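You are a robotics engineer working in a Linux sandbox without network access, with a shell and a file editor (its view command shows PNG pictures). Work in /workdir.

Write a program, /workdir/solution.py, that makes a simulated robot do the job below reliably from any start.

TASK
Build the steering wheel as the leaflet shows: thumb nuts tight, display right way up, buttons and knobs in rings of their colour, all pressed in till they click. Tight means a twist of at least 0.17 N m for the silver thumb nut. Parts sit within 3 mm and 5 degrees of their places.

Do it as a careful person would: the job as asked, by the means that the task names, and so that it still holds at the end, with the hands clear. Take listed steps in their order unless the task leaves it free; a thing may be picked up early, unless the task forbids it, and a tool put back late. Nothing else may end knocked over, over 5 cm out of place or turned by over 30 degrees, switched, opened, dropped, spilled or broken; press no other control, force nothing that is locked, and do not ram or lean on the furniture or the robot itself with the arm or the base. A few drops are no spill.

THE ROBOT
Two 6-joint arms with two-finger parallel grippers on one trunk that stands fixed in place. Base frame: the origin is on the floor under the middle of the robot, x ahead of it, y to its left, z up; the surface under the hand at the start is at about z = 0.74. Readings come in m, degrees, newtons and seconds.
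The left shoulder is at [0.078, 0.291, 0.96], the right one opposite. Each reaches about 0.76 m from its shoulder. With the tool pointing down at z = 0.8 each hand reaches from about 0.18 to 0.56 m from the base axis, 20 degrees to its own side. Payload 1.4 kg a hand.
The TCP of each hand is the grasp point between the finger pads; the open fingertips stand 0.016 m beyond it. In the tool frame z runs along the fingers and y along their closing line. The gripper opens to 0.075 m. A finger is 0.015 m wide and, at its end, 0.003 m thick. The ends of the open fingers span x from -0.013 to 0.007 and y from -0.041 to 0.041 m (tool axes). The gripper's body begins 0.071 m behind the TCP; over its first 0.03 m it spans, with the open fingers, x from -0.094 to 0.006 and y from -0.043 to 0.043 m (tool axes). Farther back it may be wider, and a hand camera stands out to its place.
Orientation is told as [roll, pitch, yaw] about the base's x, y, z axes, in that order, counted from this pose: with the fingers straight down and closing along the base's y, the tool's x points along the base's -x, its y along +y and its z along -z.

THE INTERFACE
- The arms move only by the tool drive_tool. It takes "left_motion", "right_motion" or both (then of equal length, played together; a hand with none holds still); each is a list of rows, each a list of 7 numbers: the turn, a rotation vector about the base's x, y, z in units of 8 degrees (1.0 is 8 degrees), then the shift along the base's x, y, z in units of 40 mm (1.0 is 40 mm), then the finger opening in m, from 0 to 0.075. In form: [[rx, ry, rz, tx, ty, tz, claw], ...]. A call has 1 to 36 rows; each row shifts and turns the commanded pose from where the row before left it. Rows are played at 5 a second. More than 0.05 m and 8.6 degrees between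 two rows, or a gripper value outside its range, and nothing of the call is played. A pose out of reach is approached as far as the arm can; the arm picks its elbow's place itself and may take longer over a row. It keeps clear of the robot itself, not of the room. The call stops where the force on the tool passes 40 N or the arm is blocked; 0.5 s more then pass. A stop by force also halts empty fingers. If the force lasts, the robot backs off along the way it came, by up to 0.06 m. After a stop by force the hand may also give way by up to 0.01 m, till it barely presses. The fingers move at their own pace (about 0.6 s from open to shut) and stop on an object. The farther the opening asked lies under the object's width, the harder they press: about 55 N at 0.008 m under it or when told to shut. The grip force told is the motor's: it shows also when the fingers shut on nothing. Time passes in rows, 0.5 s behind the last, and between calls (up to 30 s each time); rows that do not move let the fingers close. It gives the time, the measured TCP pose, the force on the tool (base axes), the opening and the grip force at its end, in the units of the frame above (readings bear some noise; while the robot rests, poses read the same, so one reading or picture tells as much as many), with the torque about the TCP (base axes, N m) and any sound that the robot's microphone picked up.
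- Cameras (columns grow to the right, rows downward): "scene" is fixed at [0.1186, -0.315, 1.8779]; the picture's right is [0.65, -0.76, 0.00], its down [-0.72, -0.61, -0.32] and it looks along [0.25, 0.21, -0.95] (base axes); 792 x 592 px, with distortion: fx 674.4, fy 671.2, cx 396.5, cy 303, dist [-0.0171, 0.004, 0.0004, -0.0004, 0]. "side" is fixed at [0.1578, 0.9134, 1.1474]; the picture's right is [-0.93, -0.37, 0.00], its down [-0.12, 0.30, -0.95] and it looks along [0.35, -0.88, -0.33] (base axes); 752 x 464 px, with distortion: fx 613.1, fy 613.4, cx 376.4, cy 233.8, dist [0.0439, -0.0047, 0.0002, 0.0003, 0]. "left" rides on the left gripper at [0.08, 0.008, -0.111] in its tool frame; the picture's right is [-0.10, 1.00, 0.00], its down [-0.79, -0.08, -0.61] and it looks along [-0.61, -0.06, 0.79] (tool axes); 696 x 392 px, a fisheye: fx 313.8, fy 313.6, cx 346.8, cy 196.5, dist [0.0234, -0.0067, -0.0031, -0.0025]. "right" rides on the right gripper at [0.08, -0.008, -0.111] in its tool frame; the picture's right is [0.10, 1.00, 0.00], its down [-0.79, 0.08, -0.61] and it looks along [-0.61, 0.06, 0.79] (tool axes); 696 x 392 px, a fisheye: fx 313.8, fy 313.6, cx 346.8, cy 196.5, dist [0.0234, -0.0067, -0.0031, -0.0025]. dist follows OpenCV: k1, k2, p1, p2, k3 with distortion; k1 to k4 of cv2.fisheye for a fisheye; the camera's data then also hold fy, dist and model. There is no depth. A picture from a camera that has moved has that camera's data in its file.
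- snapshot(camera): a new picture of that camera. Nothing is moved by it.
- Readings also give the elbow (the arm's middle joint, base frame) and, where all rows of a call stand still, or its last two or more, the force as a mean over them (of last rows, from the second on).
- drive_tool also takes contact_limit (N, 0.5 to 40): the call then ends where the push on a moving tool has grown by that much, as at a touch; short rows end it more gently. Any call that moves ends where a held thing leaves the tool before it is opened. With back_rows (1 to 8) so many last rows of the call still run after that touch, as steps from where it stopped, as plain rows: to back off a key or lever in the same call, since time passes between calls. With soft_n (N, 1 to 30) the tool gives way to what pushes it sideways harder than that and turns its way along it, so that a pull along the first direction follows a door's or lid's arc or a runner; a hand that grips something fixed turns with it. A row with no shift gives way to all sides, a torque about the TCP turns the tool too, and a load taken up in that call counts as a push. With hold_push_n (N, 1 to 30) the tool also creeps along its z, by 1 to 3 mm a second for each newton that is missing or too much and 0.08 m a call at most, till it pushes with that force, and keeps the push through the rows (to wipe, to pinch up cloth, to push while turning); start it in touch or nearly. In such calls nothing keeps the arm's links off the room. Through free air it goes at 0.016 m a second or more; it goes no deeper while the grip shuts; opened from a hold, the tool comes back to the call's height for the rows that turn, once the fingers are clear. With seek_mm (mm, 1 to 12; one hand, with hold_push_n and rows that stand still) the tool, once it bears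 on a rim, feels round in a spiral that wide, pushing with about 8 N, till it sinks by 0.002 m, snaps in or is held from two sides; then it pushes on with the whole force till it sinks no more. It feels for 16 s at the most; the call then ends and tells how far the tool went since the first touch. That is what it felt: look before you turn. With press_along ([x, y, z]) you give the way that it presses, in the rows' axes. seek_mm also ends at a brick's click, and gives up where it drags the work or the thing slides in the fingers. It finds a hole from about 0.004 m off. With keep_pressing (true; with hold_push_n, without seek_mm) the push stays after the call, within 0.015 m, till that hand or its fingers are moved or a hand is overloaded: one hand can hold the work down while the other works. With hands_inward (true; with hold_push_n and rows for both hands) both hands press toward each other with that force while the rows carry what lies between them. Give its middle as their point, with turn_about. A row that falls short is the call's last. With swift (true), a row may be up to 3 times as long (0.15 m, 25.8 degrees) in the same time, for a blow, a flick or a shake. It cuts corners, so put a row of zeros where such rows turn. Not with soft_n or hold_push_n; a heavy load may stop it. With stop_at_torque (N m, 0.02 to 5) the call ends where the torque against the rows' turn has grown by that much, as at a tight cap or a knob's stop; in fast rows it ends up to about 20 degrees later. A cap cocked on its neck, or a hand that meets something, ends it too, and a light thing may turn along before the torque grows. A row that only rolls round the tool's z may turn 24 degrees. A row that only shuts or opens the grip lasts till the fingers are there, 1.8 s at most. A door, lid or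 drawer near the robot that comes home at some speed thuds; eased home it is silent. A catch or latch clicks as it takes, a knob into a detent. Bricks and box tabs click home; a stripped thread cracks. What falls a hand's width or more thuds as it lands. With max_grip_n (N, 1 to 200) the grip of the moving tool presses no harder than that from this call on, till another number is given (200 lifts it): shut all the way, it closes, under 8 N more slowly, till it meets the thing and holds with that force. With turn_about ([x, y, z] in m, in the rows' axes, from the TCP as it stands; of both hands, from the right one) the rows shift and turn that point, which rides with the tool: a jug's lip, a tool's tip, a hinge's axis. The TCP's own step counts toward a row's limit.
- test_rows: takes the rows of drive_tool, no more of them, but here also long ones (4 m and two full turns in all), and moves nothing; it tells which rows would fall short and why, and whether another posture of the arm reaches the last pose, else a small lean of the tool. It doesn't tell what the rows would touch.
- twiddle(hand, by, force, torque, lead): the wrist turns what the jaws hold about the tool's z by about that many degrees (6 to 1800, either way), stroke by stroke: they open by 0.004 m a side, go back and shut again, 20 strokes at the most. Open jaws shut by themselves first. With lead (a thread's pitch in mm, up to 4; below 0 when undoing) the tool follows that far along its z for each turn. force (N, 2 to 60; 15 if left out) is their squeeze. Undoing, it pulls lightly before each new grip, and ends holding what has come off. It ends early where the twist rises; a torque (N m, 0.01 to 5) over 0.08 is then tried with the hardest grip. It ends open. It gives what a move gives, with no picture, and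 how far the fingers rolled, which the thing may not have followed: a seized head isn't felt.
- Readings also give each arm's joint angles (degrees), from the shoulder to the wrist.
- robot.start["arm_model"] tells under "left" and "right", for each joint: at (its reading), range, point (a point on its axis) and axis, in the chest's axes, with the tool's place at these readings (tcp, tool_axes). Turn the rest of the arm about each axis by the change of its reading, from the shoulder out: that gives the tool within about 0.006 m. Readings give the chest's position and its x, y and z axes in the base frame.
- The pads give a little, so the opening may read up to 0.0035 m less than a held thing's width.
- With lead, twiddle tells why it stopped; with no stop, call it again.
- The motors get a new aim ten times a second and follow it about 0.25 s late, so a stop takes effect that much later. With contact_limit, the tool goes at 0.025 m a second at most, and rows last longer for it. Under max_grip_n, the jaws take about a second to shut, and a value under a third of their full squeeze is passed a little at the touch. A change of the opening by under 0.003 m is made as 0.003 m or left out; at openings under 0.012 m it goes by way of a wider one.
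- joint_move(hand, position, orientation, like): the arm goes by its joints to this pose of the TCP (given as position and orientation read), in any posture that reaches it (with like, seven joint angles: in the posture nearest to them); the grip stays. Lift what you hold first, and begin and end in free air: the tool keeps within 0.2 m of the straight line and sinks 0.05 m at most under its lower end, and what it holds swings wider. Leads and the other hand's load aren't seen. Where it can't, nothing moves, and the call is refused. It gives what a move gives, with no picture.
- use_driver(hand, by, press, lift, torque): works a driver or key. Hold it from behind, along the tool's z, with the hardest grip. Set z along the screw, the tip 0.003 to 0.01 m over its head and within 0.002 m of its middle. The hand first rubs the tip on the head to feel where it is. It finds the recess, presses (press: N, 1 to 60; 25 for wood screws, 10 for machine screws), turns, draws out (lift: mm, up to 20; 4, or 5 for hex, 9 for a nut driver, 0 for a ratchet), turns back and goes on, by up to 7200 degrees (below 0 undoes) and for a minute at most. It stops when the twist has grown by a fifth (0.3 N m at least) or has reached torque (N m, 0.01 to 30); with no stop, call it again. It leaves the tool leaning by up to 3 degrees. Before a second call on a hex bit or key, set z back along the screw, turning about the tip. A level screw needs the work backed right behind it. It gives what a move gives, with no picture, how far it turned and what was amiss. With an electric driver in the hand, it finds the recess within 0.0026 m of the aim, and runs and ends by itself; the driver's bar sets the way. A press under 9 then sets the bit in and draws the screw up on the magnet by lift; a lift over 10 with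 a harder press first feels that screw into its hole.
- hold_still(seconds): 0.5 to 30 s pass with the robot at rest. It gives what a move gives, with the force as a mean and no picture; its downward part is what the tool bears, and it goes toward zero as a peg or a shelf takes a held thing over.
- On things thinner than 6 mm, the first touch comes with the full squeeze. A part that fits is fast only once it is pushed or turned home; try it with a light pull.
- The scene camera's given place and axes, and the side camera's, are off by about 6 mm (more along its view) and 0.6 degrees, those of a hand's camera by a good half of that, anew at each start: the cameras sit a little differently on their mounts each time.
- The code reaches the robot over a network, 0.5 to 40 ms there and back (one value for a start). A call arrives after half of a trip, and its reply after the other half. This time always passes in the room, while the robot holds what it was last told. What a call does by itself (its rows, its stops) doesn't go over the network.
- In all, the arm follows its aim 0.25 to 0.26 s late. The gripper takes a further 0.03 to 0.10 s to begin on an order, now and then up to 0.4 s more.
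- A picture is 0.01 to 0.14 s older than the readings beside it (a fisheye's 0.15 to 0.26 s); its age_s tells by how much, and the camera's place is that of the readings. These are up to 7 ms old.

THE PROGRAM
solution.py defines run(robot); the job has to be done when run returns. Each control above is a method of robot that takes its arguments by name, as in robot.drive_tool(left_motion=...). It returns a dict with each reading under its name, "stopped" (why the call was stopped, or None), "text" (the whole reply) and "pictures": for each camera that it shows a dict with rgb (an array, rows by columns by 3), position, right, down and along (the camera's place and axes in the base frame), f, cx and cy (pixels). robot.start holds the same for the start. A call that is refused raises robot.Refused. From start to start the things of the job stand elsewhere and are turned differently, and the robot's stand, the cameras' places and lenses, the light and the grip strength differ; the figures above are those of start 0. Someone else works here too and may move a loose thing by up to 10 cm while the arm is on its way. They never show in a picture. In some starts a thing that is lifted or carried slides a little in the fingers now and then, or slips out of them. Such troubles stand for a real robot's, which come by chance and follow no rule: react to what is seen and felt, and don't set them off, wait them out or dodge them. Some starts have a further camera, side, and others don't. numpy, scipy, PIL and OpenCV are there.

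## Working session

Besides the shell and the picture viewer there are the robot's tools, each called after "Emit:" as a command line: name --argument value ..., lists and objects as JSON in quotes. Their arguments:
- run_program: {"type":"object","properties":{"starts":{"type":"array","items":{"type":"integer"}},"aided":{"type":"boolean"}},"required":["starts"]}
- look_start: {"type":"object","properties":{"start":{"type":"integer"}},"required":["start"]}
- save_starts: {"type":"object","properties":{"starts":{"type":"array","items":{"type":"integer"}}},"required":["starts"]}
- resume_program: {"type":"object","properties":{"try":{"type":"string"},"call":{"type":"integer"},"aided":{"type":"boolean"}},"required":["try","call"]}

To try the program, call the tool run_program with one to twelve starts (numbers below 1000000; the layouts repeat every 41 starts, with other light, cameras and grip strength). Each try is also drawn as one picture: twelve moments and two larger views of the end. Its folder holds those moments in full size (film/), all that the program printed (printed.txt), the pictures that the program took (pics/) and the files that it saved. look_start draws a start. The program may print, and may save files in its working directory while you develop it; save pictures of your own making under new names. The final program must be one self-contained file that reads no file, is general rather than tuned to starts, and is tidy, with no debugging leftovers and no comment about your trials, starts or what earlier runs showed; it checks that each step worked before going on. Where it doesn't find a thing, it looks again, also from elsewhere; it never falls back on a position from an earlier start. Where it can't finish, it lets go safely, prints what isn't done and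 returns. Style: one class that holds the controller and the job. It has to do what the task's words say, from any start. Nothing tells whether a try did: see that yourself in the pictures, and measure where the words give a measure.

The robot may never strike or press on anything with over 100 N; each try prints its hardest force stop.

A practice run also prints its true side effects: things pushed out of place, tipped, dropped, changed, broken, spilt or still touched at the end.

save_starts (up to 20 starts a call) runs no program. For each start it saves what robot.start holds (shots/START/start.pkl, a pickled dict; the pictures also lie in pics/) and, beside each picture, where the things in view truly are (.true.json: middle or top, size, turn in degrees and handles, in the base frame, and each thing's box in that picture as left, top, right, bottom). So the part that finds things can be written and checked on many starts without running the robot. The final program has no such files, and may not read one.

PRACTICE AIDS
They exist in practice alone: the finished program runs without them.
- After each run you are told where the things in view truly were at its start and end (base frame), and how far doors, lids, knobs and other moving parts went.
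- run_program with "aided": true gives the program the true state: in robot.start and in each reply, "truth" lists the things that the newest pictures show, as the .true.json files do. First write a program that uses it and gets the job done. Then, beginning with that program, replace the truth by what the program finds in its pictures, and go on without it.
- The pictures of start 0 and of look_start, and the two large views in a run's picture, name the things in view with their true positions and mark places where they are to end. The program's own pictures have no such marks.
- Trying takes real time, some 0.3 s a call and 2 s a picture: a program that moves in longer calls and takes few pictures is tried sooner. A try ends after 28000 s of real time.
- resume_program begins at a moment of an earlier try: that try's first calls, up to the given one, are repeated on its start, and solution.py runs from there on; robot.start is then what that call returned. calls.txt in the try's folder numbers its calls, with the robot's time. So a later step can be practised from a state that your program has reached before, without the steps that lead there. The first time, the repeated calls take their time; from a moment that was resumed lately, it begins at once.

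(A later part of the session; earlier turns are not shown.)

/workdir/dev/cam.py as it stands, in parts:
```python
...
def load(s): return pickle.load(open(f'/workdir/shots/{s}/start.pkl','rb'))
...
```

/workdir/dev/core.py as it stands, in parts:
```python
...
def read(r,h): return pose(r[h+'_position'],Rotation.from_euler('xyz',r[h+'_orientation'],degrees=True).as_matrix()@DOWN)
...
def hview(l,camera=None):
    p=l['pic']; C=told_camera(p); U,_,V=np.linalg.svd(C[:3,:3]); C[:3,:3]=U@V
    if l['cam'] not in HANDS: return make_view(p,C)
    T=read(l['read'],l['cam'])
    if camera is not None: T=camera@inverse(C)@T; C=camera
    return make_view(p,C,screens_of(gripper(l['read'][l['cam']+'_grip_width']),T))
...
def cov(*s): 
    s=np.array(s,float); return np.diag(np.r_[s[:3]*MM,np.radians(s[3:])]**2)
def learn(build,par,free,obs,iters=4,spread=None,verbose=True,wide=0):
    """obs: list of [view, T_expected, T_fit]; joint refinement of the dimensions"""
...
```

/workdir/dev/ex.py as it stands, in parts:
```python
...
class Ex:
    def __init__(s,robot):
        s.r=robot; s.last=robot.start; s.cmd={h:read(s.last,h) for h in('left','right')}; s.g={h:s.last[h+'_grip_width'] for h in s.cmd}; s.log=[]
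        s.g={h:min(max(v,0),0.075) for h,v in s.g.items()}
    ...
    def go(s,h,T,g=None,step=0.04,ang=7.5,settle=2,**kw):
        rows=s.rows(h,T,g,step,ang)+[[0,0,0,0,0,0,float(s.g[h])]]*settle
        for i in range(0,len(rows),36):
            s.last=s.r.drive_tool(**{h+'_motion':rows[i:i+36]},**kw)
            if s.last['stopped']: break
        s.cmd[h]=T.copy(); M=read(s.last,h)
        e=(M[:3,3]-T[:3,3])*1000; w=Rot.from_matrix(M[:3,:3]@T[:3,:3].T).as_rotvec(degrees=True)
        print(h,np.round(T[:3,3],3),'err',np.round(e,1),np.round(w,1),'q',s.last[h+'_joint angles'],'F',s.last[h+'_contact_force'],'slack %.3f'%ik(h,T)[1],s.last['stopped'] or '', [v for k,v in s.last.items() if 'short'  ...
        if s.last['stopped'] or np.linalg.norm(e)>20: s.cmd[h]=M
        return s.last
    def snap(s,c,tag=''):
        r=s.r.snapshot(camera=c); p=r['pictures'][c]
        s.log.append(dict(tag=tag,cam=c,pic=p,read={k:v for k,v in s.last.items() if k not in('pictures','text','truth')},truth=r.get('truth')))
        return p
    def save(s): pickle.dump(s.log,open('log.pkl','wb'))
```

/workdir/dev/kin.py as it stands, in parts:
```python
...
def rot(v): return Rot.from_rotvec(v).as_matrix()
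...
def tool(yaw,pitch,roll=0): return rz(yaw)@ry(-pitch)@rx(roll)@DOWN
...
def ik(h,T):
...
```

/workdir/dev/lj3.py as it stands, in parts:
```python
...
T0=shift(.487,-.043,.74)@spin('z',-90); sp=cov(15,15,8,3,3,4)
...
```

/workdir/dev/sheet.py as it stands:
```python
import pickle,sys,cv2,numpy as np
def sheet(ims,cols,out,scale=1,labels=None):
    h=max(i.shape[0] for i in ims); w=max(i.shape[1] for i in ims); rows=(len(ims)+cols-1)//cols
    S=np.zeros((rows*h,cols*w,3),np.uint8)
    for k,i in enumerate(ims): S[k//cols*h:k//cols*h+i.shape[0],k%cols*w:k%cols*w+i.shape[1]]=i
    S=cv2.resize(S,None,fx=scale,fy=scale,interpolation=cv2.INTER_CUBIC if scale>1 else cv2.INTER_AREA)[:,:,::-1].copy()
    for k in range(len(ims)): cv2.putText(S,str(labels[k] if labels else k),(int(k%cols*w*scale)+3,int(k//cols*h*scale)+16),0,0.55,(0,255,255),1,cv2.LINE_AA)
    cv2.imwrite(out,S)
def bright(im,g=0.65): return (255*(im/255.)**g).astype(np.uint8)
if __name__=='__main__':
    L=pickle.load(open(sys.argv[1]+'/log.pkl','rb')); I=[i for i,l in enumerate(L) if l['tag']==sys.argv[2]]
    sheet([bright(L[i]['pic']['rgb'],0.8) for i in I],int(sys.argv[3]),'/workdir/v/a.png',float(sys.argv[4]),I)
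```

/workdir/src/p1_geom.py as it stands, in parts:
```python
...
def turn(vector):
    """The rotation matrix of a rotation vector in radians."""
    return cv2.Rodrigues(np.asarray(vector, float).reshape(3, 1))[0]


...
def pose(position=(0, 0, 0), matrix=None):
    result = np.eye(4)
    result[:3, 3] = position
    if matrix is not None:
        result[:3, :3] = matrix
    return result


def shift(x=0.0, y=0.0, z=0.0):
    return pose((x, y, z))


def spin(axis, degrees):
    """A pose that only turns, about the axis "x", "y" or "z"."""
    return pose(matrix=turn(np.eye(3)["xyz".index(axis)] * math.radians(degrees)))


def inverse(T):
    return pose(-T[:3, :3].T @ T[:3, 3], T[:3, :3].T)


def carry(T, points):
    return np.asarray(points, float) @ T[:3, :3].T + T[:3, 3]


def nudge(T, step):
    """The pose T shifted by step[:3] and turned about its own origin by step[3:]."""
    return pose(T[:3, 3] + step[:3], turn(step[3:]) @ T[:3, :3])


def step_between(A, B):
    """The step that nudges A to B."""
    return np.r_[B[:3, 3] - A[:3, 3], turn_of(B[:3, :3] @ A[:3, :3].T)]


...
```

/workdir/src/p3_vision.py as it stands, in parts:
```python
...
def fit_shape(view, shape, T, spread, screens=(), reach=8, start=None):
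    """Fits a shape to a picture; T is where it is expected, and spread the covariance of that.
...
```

View /workdir/v/b.png

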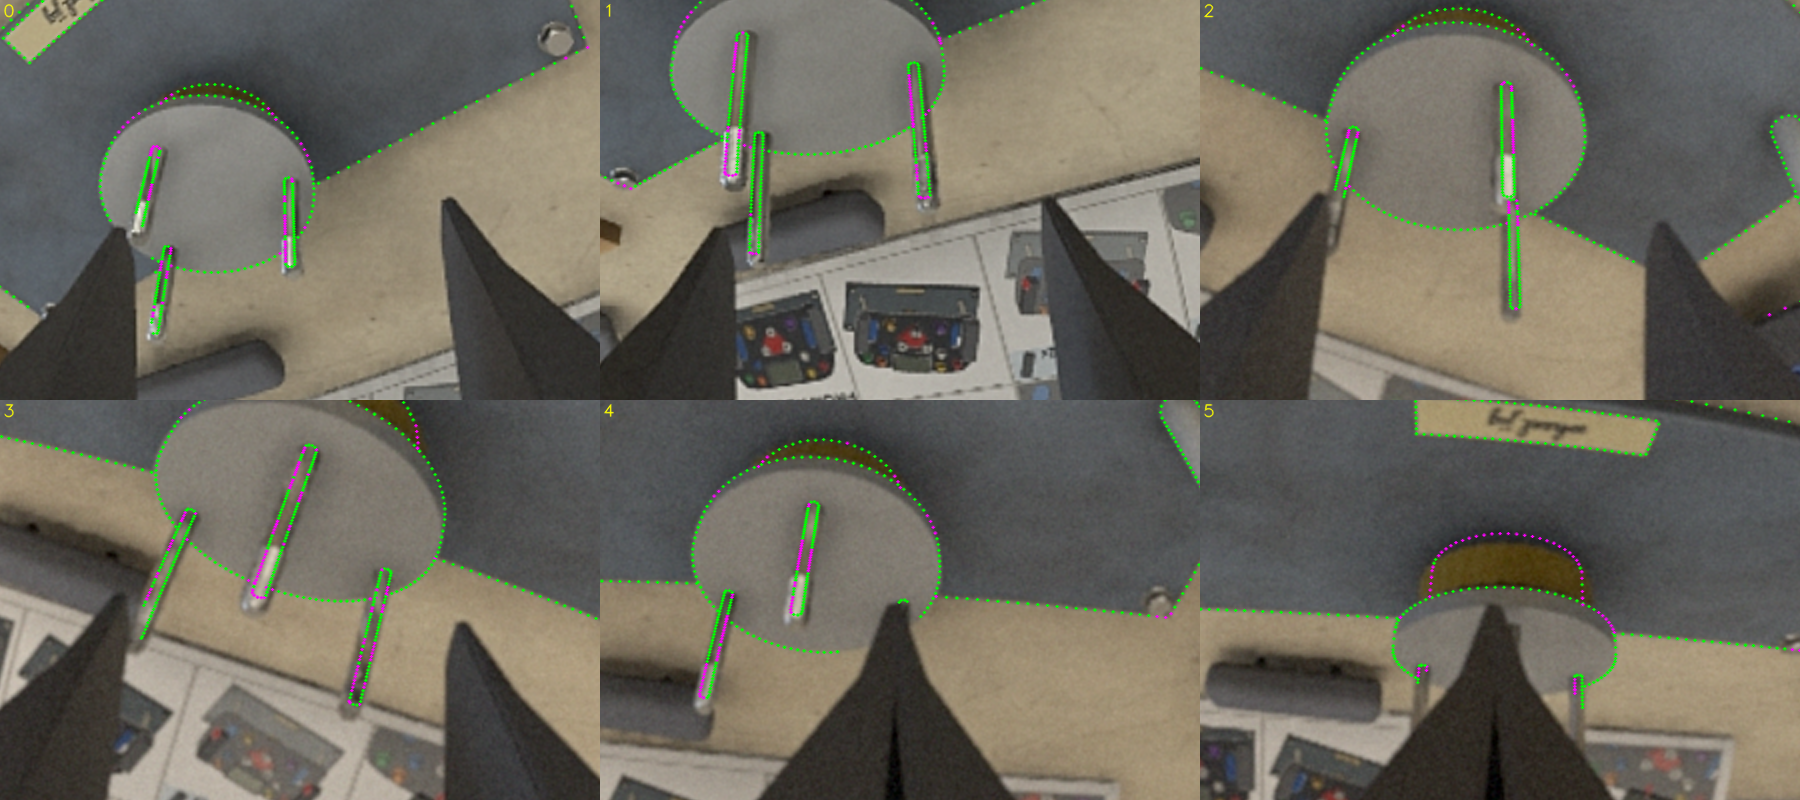

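```bash
cd /workdir; python3 - <<'E'
s=open('dev/ex.py').read()
s=s.replace("        print(h,np.round(T","        if not s.quiet: print(h,np.round(T").replace("s.log=[]","s.log=[]; s.quiet=False")
s=s.replace("or np.linalg.norm(e)>20","or np.linalg.norm(e)>15 or np.linalg.norm(w)>3.5")
open('dev/ex.py','w').write(s)
E
cat > /workdir/solution.py <<'E'
import sys; sys.path.insert(0,'/workdir/dev')
from ex import *
def run(robot):
    e=Ex(robot); e.quiet=True; rng=np.random.default_rng(1)
    J=np.array([0.46,-0.04,0.77]) if abs(robot.start['left_position'][1]-0.156)<0.002 else np.array([0.48,0.045,0.77])
    for h,o in(('left','right'),('right','left')):
        sg=1 if h=='left' else -1
        e.go(o,pose(tool(0,0),[0.28,-sg*0.45,0.97]))
        e.go(h,pose(tool(0,10),[0.38,sg*0.1,0.92]))
        n=0
        while n<36:
            R=tool(rng.uniform(-110,110),rng.uniform(-35,45),rng.uniform(-10,10)*(n%2))
            look=R@[-0.61,0,0.79]; cam=J+rng.uniform(-.05,.05,3)*[1,1,0]-look*rng.uniform(.17,.3)
            T=pose(R,cam-R@[0.08,0,-0.111]); q,sl=ik(h,T)
            pts=np.array([(0,.04,.016),(0,-.04,.016),(.1,0,-.11),(-.1,.07,-.055),(-.1,-.07,-.055)])@R.T+T[:3,3]
            if sl<0.012 or abs(q[3])>82 or abs(q[5])>110 or pts[:,2].min()<0.86 or pts[:,0].max()>0.62 or pts[:,0].min()<0.2: continue
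            n+=1
            e.go(h,T,settle=3); e.snap(h,'rand')
            if n%12==0:
                for d in np.r_[np.eye(6),-np.eye(6)][[0,6,1,7,2,8,3,9,4,10,5,11]]:
                    e.go(h,pose(rot(d[3:]*0.12)@R,T[:3,3]+d[:3]*0.015),settle=0); e.go(h,T,settle=3); e.snap(h,'rep')
        e.go(h,pose(tool(0,10),[0.38,sg*0.1,0.92]))
    e.save()
E
```

```text
(no output)
```

Emit:
run_program --starts '[0,17]' --aided true

```text
start 0: the program ran to its end; ended at 334 s after 366 calls; force stops 0; side effects: none; picture: runs/008_start0/film.png
truly, at the start (base frame, m): shift paddle bar middle [0.327, 0.292, 0.764], turned -74.0 degrees; wheel spacer middle [0.337, -0.379, 0.747], turned -5.0 degrees; steering wheel plate middle [0.522, 0.268, 0.764], turned -104.0 degrees; clamp plate middle [0.229, -0.356, 0.744], turned -53.0 degrees; silver thumb nut middle [0.353, 0.045, 0.746], turned 146.0 degrees; silver thumb nut middle [0.361, -0.024, 0.746], turned -61.0 degrees; silver thumb nut middle [0.375, -0.159, 0.746], turned -78.0 degrees; red push button middle [0.213, -0.041, 0.749], turned 163.0 degrees; yellow push button middle [0.338, 0.093, 0.749], turned -95.0 degrees; white push button middle [0.343, -0.082, 0.749], turned -3.0 degrees; green push button middle [0.252, -0.003, 0.749], turned 5.0 degrees; orange push button middle [0.35, -0.272, 0.749], turned 16.0 degrees; blue push button middle [0.288, -0.021, 0.758], turned -90.0 degrees; purple rotary knob middle [0.46, -0.385, 0.755], turned -90.0 degrees; gold rotary knob middle [0.536, -0.503, 0.751], turned -2.0 degrees; dash display middle [0.527, -0.415, 0.756], turned -90.0 degrees
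truly, at the end (base frame, m): shift paddle bar middle [0.327, 0.292, 0.764], turned -74.0 degrees; wheel spacer middle [0.337, -0.379, 0.747], turned -5.0 degrees; steering wheel plate middle [0.522, 0.268, 0.764], turned -104.0 degrees; clamp plate middle [0.229, -0.356, 0.744], turned -53.0 degrees; silver thumb nut middle [0.353, 0.045, 0.746], turned 146.0 degrees; silver thumb nut middle [0.361, -0.024, 0.746], turned -61.0 degrees; silver thumb nut middle [0.375, -0.159, 0.746], turned -78.0 degrees; red push button middle [0.213, -0.041, 0.749], turned 163.0 degrees; yellow push button middle [0.338, 0.093, 0.749], turned -95.0 degrees; white push button middle [0.343, -0.082, 0.749], turned -3.0 degrees; green push button middle [0.252, -0.003, 0.749], turned 5.0 degrees; orange push button middle [0.35, -0.272, 0.749], turned 16.0 degrees; blue push button middle [0.288, -0.021, 0.758], turned -90.0 degrees; purple rotary knob middle [0.46, -0.385, 0.755], turned -90.0 degrees; gold rotary knob middle [0.536, -0.503, 0.751], turned -2.0 degrees; dash display middle [0.527, -0.415, 0.756], turned -90.0 degrees

start 17: the program ran to its end; ended at 332 s after 366 calls; force stops 0; side effects: none; picture: runs/008_start17/film.png
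truly, at the start (base frame, m): shift paddle bar middle [0.27, 0.385, 0.764], turned -105.0 degrees; wheel spacer middle [0.366, -0.108, 0.747], turned -102.0 degrees; steering wheel plate middle [0.54, 0.396, 0.764], turned -105.0 degrees; clamp plate middle [0.259, -0.242, 0.744], turned -95.0 degrees; silver thumb nut middle [0.367, 0.151, 0.746], turned 100.0 degrees; silver thumb nut middle [0.388, 0.097, 0.746], turned 139.0 degrees; silver thumb nut middle [0.389, -0.015, 0.746], turned -74.0 degrees; red push button middle [0.219, -0.044, 0.749], turned -178.0 degrees; yellow push button middle [0.278, 0.245, 0.749], turned -136.0 degrees; white push button middle [0.371, -0.19, 0.749], turned 18.0 degrees; green push button middle [0.386, 0.215, 0.749], turned 152.0 degrees; orange push button middle [0.275, -0.162, 0.749], turned 102.0 degrees; blue push button middle [0.353, 0.049, 0.749], turned -132.0 degrees; purple rotary knob middle [0.502, -0.297, 0.755], turned -83.0 degrees; gold rotary knob middle [0.432, -0.446, 0.751], turned -76.0 degrees; dash display middle [0.572, -0.318, 0.756], turned -83.0 degrees
truly, at the end (base frame, m): shift paddle bar middle [0.27, 0.385, 0.764], turned -105.0 degrees; wheel spacer middle [0.366, -0.108, 0.747], turned -102.0 degrees; steering wheel plate middle [0.54, 0.396, 0.764], turned -105.0 degrees; clamp plate middle [0.259, -0.242, 0.744], turned -95.0 degrees; silver thumb nut middle [0.367, 0.151, 0.746], turned 100.0 degrees; silver thumb nut middle [0.388, 0.097, 0.746], turned 139.0 degrees; silver thumb nut middle [0.389, -0.015, 0.746], turned -74.0 degrees; red push button middle [0.219, -0.044, 0.749], turned -178.0 degrees; yellow push button middle [0.278, 0.245, 0.749], turned -136.0 degrees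; white push button middle [0.371, -0.19, 0.749], turned 18.0 degrees; green push button middle [0.386, 0.215, 0.749], turned 152.0 degrees; orange push button middle [0.275, -0.162, 0.749], turned 102.0 degrees; blue push button middle [0.353, 0.049, 0.749], turned -132.0 degrees; purple rotary knob middle [0.502, -0.297, 0.755], turned -83.0 degrees; gold rotary knob middle [0.432, -0.446, 0.751], turned -76.0 degrees; dash display middle [0.572, -0.318, 0.756], turned -83.0 degrees
```

```bash
cd /workdir/dev; cat > cal1.py <<'E'
from core import *
import lj3
par,_=pickle.load(open('jig3.pkl','rb'))
def jig(p): 
    S=lj3.jig(p); S[3]['contrast']=None
    for s in S[-3:]: s['contrast']=None
    return S
par.update(hw=140,sr=2.5,sz=82,sx=27,sy=10,sb=-26)
sp=cov(8,8,5,2,2,3); allobs=[]; D={}
for run,T0 in(('008_start0',shift(.482,-.043,.743)@spin('z',-90)),('008_start17',shift(.49,.048,.74)@spin('z',-90))):
    L=pickle.load(open(f'../runs/{run}/log.pkl','rb')); D[run]=[]
    for l in L:
        v=hview(l); f=max((fit_shape(v,jig(par),T0,sp,reach=r) for r in(12,28)),key=lambda f:f['share'])
        if f['share']>.7: allobs.append([v,T0,f['pose']]); D[run].append((l,allobs[-1]))
    print(run,len(D[run]),len(L))
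learn(jig,par,'y0 y1 bz lw l0 l1 dr dz dt px py pr pz'.split(),[o for r in D.values() for l,o in r if l['tag']=='rand'],5,sp,wide=1.5)
out={}
for run in D:
    out[run]=[]
    for l,o in D[run]:
        f=fit_shape(o[0],jig(par),o[1],sp*25,reach=3,start=o[2])
        out[run].append(dict(h=l['cam'],tag=l['tag'],C=o[0]['camera'],J=f['pose'],info=f['information'],read=l['read']))
pickle.dump(out,open('cal.pkl','wb'))
for run in out:
  for h in HANDS:
    E=[step_between(out[run][0]['J'],o['J'])*[1e3,1e3,1e3,57.3,57.3,57.3] for o in out[run] if o['h']==h and o['tag']=='rep'][:12]
    print(run,h,'rep sd',np.std(E,0).round(2))
o=out[run][0]; print(np.sqrt(np.diag(np.linalg.inv(o['info'])))*[1e3,1e3,1e3,57.3,57.3,57.3])
E
time python3 cal1.py
```

```text
008_start0 144 144
008_start17 136 144
rms,share [0.349 0.923] min share 0.75
y0=-85.16(0.05) y1=40.06(0.06) bz=6.71(0.11) lw=30.24(0.03) l0=-82.77(0.04) l1=-69.31(0.04) dr=37.07(0.02) dz=39.60(0.14) dt=3.09(0.11) px=105.40(0.03) py=-52.42(0.04) pr=5.91(0.01) pz=57.22(0.14)
008_start0 left rep sd [0.89 0.86 1.03 0.24 0.14 0.13]
008_start0 right rep sd [0.75 1.12 0.79 0.1  0.12 0.12]
008_start17 left rep sd [0.36 0.74 0.64 0.07 0.08 0.06]
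008_start17 right rep sd [2.59 1.3  1.78 0.28 0.62 0.58]
[0.12641097 0.14263329 0.51836169 0.26233617 0.23408415 0.08686407]
real	0m40.940s
user	0m38.701s
sys	0m1.418s
```

```bash
cd /workdir/dev; cat > cal2.py <<'E'
from core import *
import kin
from scipy.optimize import least_squares
out=pickle.load(open('cal.pkl','rb'))
def chain(q,sg):
    """q: az, q2, q4, q5, side, roll in rad (base-sense)"""
    T=shift(.06,.3*sg,.96); F=[]
    for off,ax,a in(((0,0,0),2,q[0]),((.02,0,0),1,q[1]),((0,0,.264),1,q[2]-np.pi/2),((.245,0,.06),1,q[3]),((.074,0,0),2,q[4]),((0,0,0),0,q[5])):
        T=T@pose(off,turn(np.eye(3)[ax]*a)); F.append((T[:3,3].copy(),T[:3,ax].copy(),T.copy()))
    return T@pose((.1663,0,-.044),[[0,0,1],[0,1,0],[-1,0,0]]),F
def angles(h,T):
    s=1 if h=='left' else -1; q=np.radians(kin.ik(h,T)[0]); return np.array([-s*q[0],q[1],q[2],q[3],s*(q[4]-np.pi/2),-s*q[5]])
def torques(F):
    M=[(1,(0,0,.13),1.3),(2,(.12,0,.05),1.0),(3,(.05,0,.04),.45),(4,(.01,0,0),.35),(5,(.08,0,-.005),.7)]
    return np.array([sum(np.cross(carry(F[k][2],c)-o,[0,0,-9.81*m])@a for k,c,m in M if k>=j) for j,(o,a,_) in enumerate(F)])
if __name__=='__main__':
 np.set_printoptions(precision=2,suppress=True,linewidth=200)
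 for run in out:
  data={}
  for h in HANDS:
    O=[o for o in out[run] if o['h']==h]; sg=1 if h=='left' else -1
    mount=np.mean([inverse(read(o['read'],h))@o['C'] for o in O],0); U,_,V=np.linalg.svd(mount[:3,:3]); mount[:3,:3]=U@V
    for o in O: o['q']=angles(h,o['C']@inverse(mount)); o['tau']=torques(chain(o['q'],sg)[1])
    data[h]=(O,mount,sg)
  J0=out[run][0]['J']
  for mode in ('off','sag','lash'):
   for h in HANDS:
    O,mount,sg=data[h]
    def res(x,raw=False):
        Jw=shift(J0[0,3]+x[24]*MM,J0[1,3]+x[25]*MM,.74)@spin('z',-90); R=[]
        for o in O:
            if o['tag']!='rand': continue
            dq=x[:6]+(mode!='off')*x[6:12]*o['tau']+(mode=='lash')*x[12:18]*np.tanh(o['tau']/.05)
            C=chain(o['q']+np.radians(dq),sg)[0]@nudge(mount,np.r_[x[18:21]*MM,np.radians(x[21:24])])
            R.append(step_between(Jw,C@inverse(o['C'])@o['J'])*[1e3,1e3,1e3,57.3,57.3,57.3])
        R=np.array(R)
        if raw: return R
        return np.r_[(R/[.5,.5,.6,.2,.2,.1]).ravel(),x[:6]/2,x[6:12]/1,x[12:18]/.5,x[18:21]/3,x[21:24]/.4]
    r=least_squares(res,np.zeros(26),loss='soft_l1'); x=r.x
    print(run,mode,h,'med|r|',np.median(abs(res(x,True)),0)*1.48,'\n   off',x[:6],'sag',x[6:12],'lash',x[12:18],'mount',x[18:24],'J',J0[:2,3]*1e3+x[24:])
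 print(mount.round(4), np.array([o['tau'] for o in O]).std(0),np.array([o['tau'] for o in O]).mean(0))
E
time python3 cal2.py
```

```text
008_start0 off left med|r| [1.81 1.28 1.44 0.2  0.32 0.25] 
   off [ 0.26 -0.98  2.76 -2.28  0.64 -1.45] sag [-0. -0.  0. -0.  0. -0.] lash [-0. -0.  0.  0.  0.  0.] mount [-1.28  2.17  0.48 -0.35 -0.41 -0.12] J [489.05 -42.13]
008_start0 off right med|r| [1.56 0.68 0.66 0.37 0.4  0.3 ] 
   off [-0.5  -1.56  3.85 -1.54  1.06  1.15] sag [-0. -0. -0.  0. -0. -0.] lash [ 0. -0. -0. -0. -0. -0.] mount [-4.75  2.03  3.62  0.18 -0.26 -0.02] J [478.84 -45.31]
008_start0 sag left med|r| [1.34 1.33 1.09 0.2  0.28 0.25] 
   off [ 0.08  1.52 -3.69 -1.57  0.69 -1.63] sag [ 0.   -0.14  0.97 -0.57 -0.27  0.04] lash [ 0.  0.  0.  0.  0. -0.] mount [-1.28  2.    0.31 -0.33 -0.42 -0.12] J [490.31 -44.91]
008_start0 sag right med|r| [1.71 0.99 0.86 0.31 0.43 0.32] 
   off [-0.17  0.91  0.2  -0.96  0.91  1.46] sag [ 0.   -0.1   0.37  0.19 -1.96  0.23] lash [-0. -0. -0.  0.  0. -0.] mount [-4.17  1.94  1.67  0.01 -0.5  -0.01] J [480.87 -41.39]
008_start0 lash left med|r| [1.34 1.19 1.08 0.2  0.28 0.25] 
   off [ 0.04  1.36 -3.35 -1.81  0.69 -1.68] sag [ 0.   -0.14  0.95 -0.82 -0.29  0.04] lash [ 0.    0.07 -0.11  0.24 -0.01  0.21] mount [-1.27  2.02  0.34 -0.32 -0.43 -0.12] J [489.91 -45.13]
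008_start0 lash right med|r| [1.1  1.   0.81 0.28 0.48 0.25] 
   off [-0.26  0.98  0.36 -1.03  0.91  1.39] sag [-0.   -0.1   0.33 -0.51 -2.21  0.09] lash [-0.    0.06  0.02  0.19  0.01  1.2 ] mount [-3.97  1.98  0.91  0.02 -0.54 -0.01] J [481.27 -42.  ]
008_start17 off left med|r| [1.11 1.47 0.94 0.48 0.28 0.19] 
   off [ 0.09 -0.09  1.02  0.26 -0.19 -0.84] sag [ 0. -0. -0. -0.  0.  0.] lash [ 0. -0.  0. -0.  0.  0.] mount [ 0.73 -3.24  1.28  0.11 -0.63  0.06] J [480.94  52.27]
008_start17 off right med|r| [1.01 1.66 1.31 0.27 0.4  0.14] 
   off [-0.4   0.09  0.83  2.11  0.07 -2.86] sag [-0.  0. -0. -0.  0. -0.] lash [-0. -0. -0.  0. -0.  0.] mount [ 2.66  0.38 -0.43  0.14 -0.57 -0.09] J [477.04  52.59]
008_start17 sag left med|r| [1.   1.45 1.03 0.29 0.28 0.16] 
   off [ 0.01  1.88  0.22  0.21 -0.   -0.91] sag [ 0.   -0.08 -0.03  0.37 -1.8  -0.01] lash [-0. -0. -0. -0. -0.  0.] mount [ 1.5  -3.18 -2.09  0.21 -0.79  0.05] J [483.16  50.76]
008_start17 sag right med|r| [1.05 1.53 1.18 0.22 0.34 0.14] 
   off [-0.07  1.3  -0.06  1.72 -0.14 -2.52] sag [ 0.   -0.06  0.09  1.29 -1.45  0.07] lash [ 0.  0.  0. -0.  0. -0.] mount [ 2.57  0.73 -2.13 -0.01 -0.63 -0.1 ] J [476.88  55.76]
008_start17 lash left med|r| [0.97 1.53 1.02 0.28 0.28 0.16] 
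   off [-0.13  1.77  0.21  0.15 -0.02 -1.05] sag [-0.   -0.09 -0.04  0.04 -1.74 -0.01] lash [ 0.    0.08  0.01  0.19  0.01 -0.02] mount [ 1.51 -3.34 -1.64  0.24 -0.78  0.05] J [482.66  49.48]
008_start17 lash right med|r| [1.15 1.77 1.14 0.15 0.32 0.14] 
   off [-0.45  1.36 -0.31  1.03  0.   -2.9 ] sag [ 0.   -0.06  0.09  0.1  -1.56  0.04] lash [ 0.    0.07 -0.02  1.11  0.13  0.23] mount [ 3.05  0.41 -2.65  0.11 -0.65 -0.09] J [478.94  53.21]
[[ 0.1  -0.79 -0.61  0.08]
 [ 1.    0.08  0.06 -0.01]
 [ 0.   -0.61  0.79 -0.11]
 [ 0.    0.    0.    1.  ]] [0.   0.54 0.14 0.13 0.1  0.  ] [ 0.   11.53  5.25  0.3  -0.11 -0.  ]
real	0m30.471s
user	0m29.614s
sys	0m0.105s
```

```bash
cd /workdir; ls; ls dev src runs; wc -l src/*.py dev/*.py; cat src/p1_geom.py src/p2_prims.py
```

```text
dev
pics
runs
shots
solution.py
src
start0
v
dev:
__pycache__
cal.pkl
cal1.py
cal2.py
cam.py
core.py
ex.py
g1.py
g2.py
jig.pkl
jig3.pkl
kin.py
kin0.py
lj.py
lj2.py
lj3.py
lw.py
lw2.py
m2.py
mont.py
s2.py
sheet.py
tab.py
wheel.pkl

runs:
002_start1
005_start0
006_start0
007_start0
008_start0
008_start17

src:
p1_geom.py
p2_prims.py
p3_vision.py
   70 src/p1_geom.py
   62 src/p2_prims.py
  172 src/p3_vision.py
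   28 dev/cal1.py
   41 dev/cal2.py
   26 dev/cam.py
   58 dev/core.py
   27 dev/ex.py
   16 dev/g1.py
   20 dev/g2.py
   32 dev/kin.py
   16 dev/kin0.py
   21 dev/lj.py
   14 dev/lj2.py
   37 dev/lj3.py
   29 dev/lw.py
   34 dev/lw2.py
    8 dev/m2.py
   15 dev/mont.py
    8 dev/s2.py
   12 dev/sheet.py
   16 dev/tab.py
  762 total
"""Builds the steering wheel of the leaflet with two soft arms and their hand cameras."""
import itertools
import math

import cv2
import numpy as np
from scipy.spatial import ConvexHull
from scipy.spatial.transform import Rotation

MM = 0.001
UP = np.array([0.0, 0.0, 1.0])
HANDS = ("left", "right")


# ---------------------------------------------------------------- poses

def turn(vector):
    """The rotation matrix of a rotation vector in radians."""
    return cv2.Rodrigues(np.asarray(vector, float).reshape(3, 1))[0]


def turn_of(matrix):
    return Rotation.from_matrix(matrix[:3, :3]).as_rotvec()


def pose(position=(0, 0, 0), matrix=None):
    result = np.eye(4)
    result[:3, 3] = position
    if matrix is not None:
        result[:3, :3] = matrix
    return result


def shift(x=0.0, y=0.0, z=0.0):
    return pose((x, y, z))


def spin(axis, degrees):
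    """A pose that only turns, about the axis "x", "y" or "z"."""
    return pose(matrix=turn(np.eye(3)["xyz".index(axis)] * math.radians(degrees)))


def inverse(T):
    return pose(-T[:3, :3].T @ T[:3, 3], T[:3, :3].T)


def carry(T, points):
    return np.asarray(points, float) @ T[:3, :3].T + T[:3, 3]


def nudge(T, step):
    """The pose T shifted by step[:3] and turned about its own origin by step[3:]."""
    return pose(T[:3, 3] + step[:3], turn(step[3:]) @ T[:3, :3])


def step_between(A, B):
    """The step that nudges A to B."""
    return np.r_[B[:3, 3] - A[:3, 3], turn_of(B[:3, :3] @ A[:3, :3].T)]


def heading(vector):
    return math.degrees(math.atan2(vector[1], vector[0]))


def wrap(degrees, period=360.0):
    return (degrees + period / 2) % period - period / 2


def unit(v):
    return v / (np.linalg.norm(v, axis=-1, keepdims=True) + 1e-12)


# ---------------------------------------------------------------- shapes (given in mm)

def circle(x, y, radius, count=20):
    angles = np.arange(count) * 2 * math.pi / count
    return np.stack([x + radius * np.cos(angles), y + radius * np.sin(angles)], 1)


def rounded(corners, radius, count=16):
    """The outline around circles at these corners, anticlockwise."""
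    points = np.concatenate([circle(x, y, radius, count) for x, y in corners])
    return points[ConvexHull(points).vertices]


def rectangle(x0, x1, y0, y1):
    return np.array([(x0, y0), (x1, y0), (x1, y1), (x0, y1)], float)


def mirrored(right_half):
    half = np.array(right_half, float)
    return np.concatenate([half, half[::-1] * (-1, 1)])


def at_height(outline, z):
    return np.column_stack([outline, np.full(len(outline), z)])


def mark(outline, z, contrast, spacing=0.012):
    """A level edge that shows all round. Contrast weighs the logarithms of red, green and blue:
    the sum is about 1 or more higher inside the outline than outside."""
    return {"kind": "mark", "points": at_height(outline, z) * MM, "contrast": contrast, "spacing": spacing}


def wall(outline, z0, z1, contrast, spacing=0.02):
    """The silhouette of a flat piece of any outline."""
    return {**mark(outline, z1, contrast, spacing), "kind": "wall", "depth": (z1 - z0) * MM}


def solid(points, contrast=None, spacing=0.012):
    """A convex body: it hides what is behind it, and with a contrast its silhouette is an edge."""
    points = np.asarray(points, float) * MM
    planes = np.unique(ConvexHull(points).equations.round(9), axis=0)
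    return {"kind": "solid", "points": points, "planes": planes, "contrast": contrast, "spacing": spacing}


def prism(outline, z0, z1, contrast=None, spacing=0.012):
    return solid(np.concatenate([at_height(outline, z0), at_height(outline, z1)]), contrast, spacing)


def moved_planes(T, planes):
    normals = planes[:, :3] @ T[:3, :3].T
    return np.column_stack([normals, planes[:, 3] - normals @ T[:3, 3]])


def moved_shape(T, shape):
    return [{**feature, "points": carry(T, feature["points"]),
             **({"planes": moved_planes(T, feature["planes"])} if "planes" in feature else {})} for feature in shape]


def screens_of(shape, T):
    return [moved_planes(T, feature["planes"]) for feature in shape if feature["kind"] == "solid"]
```

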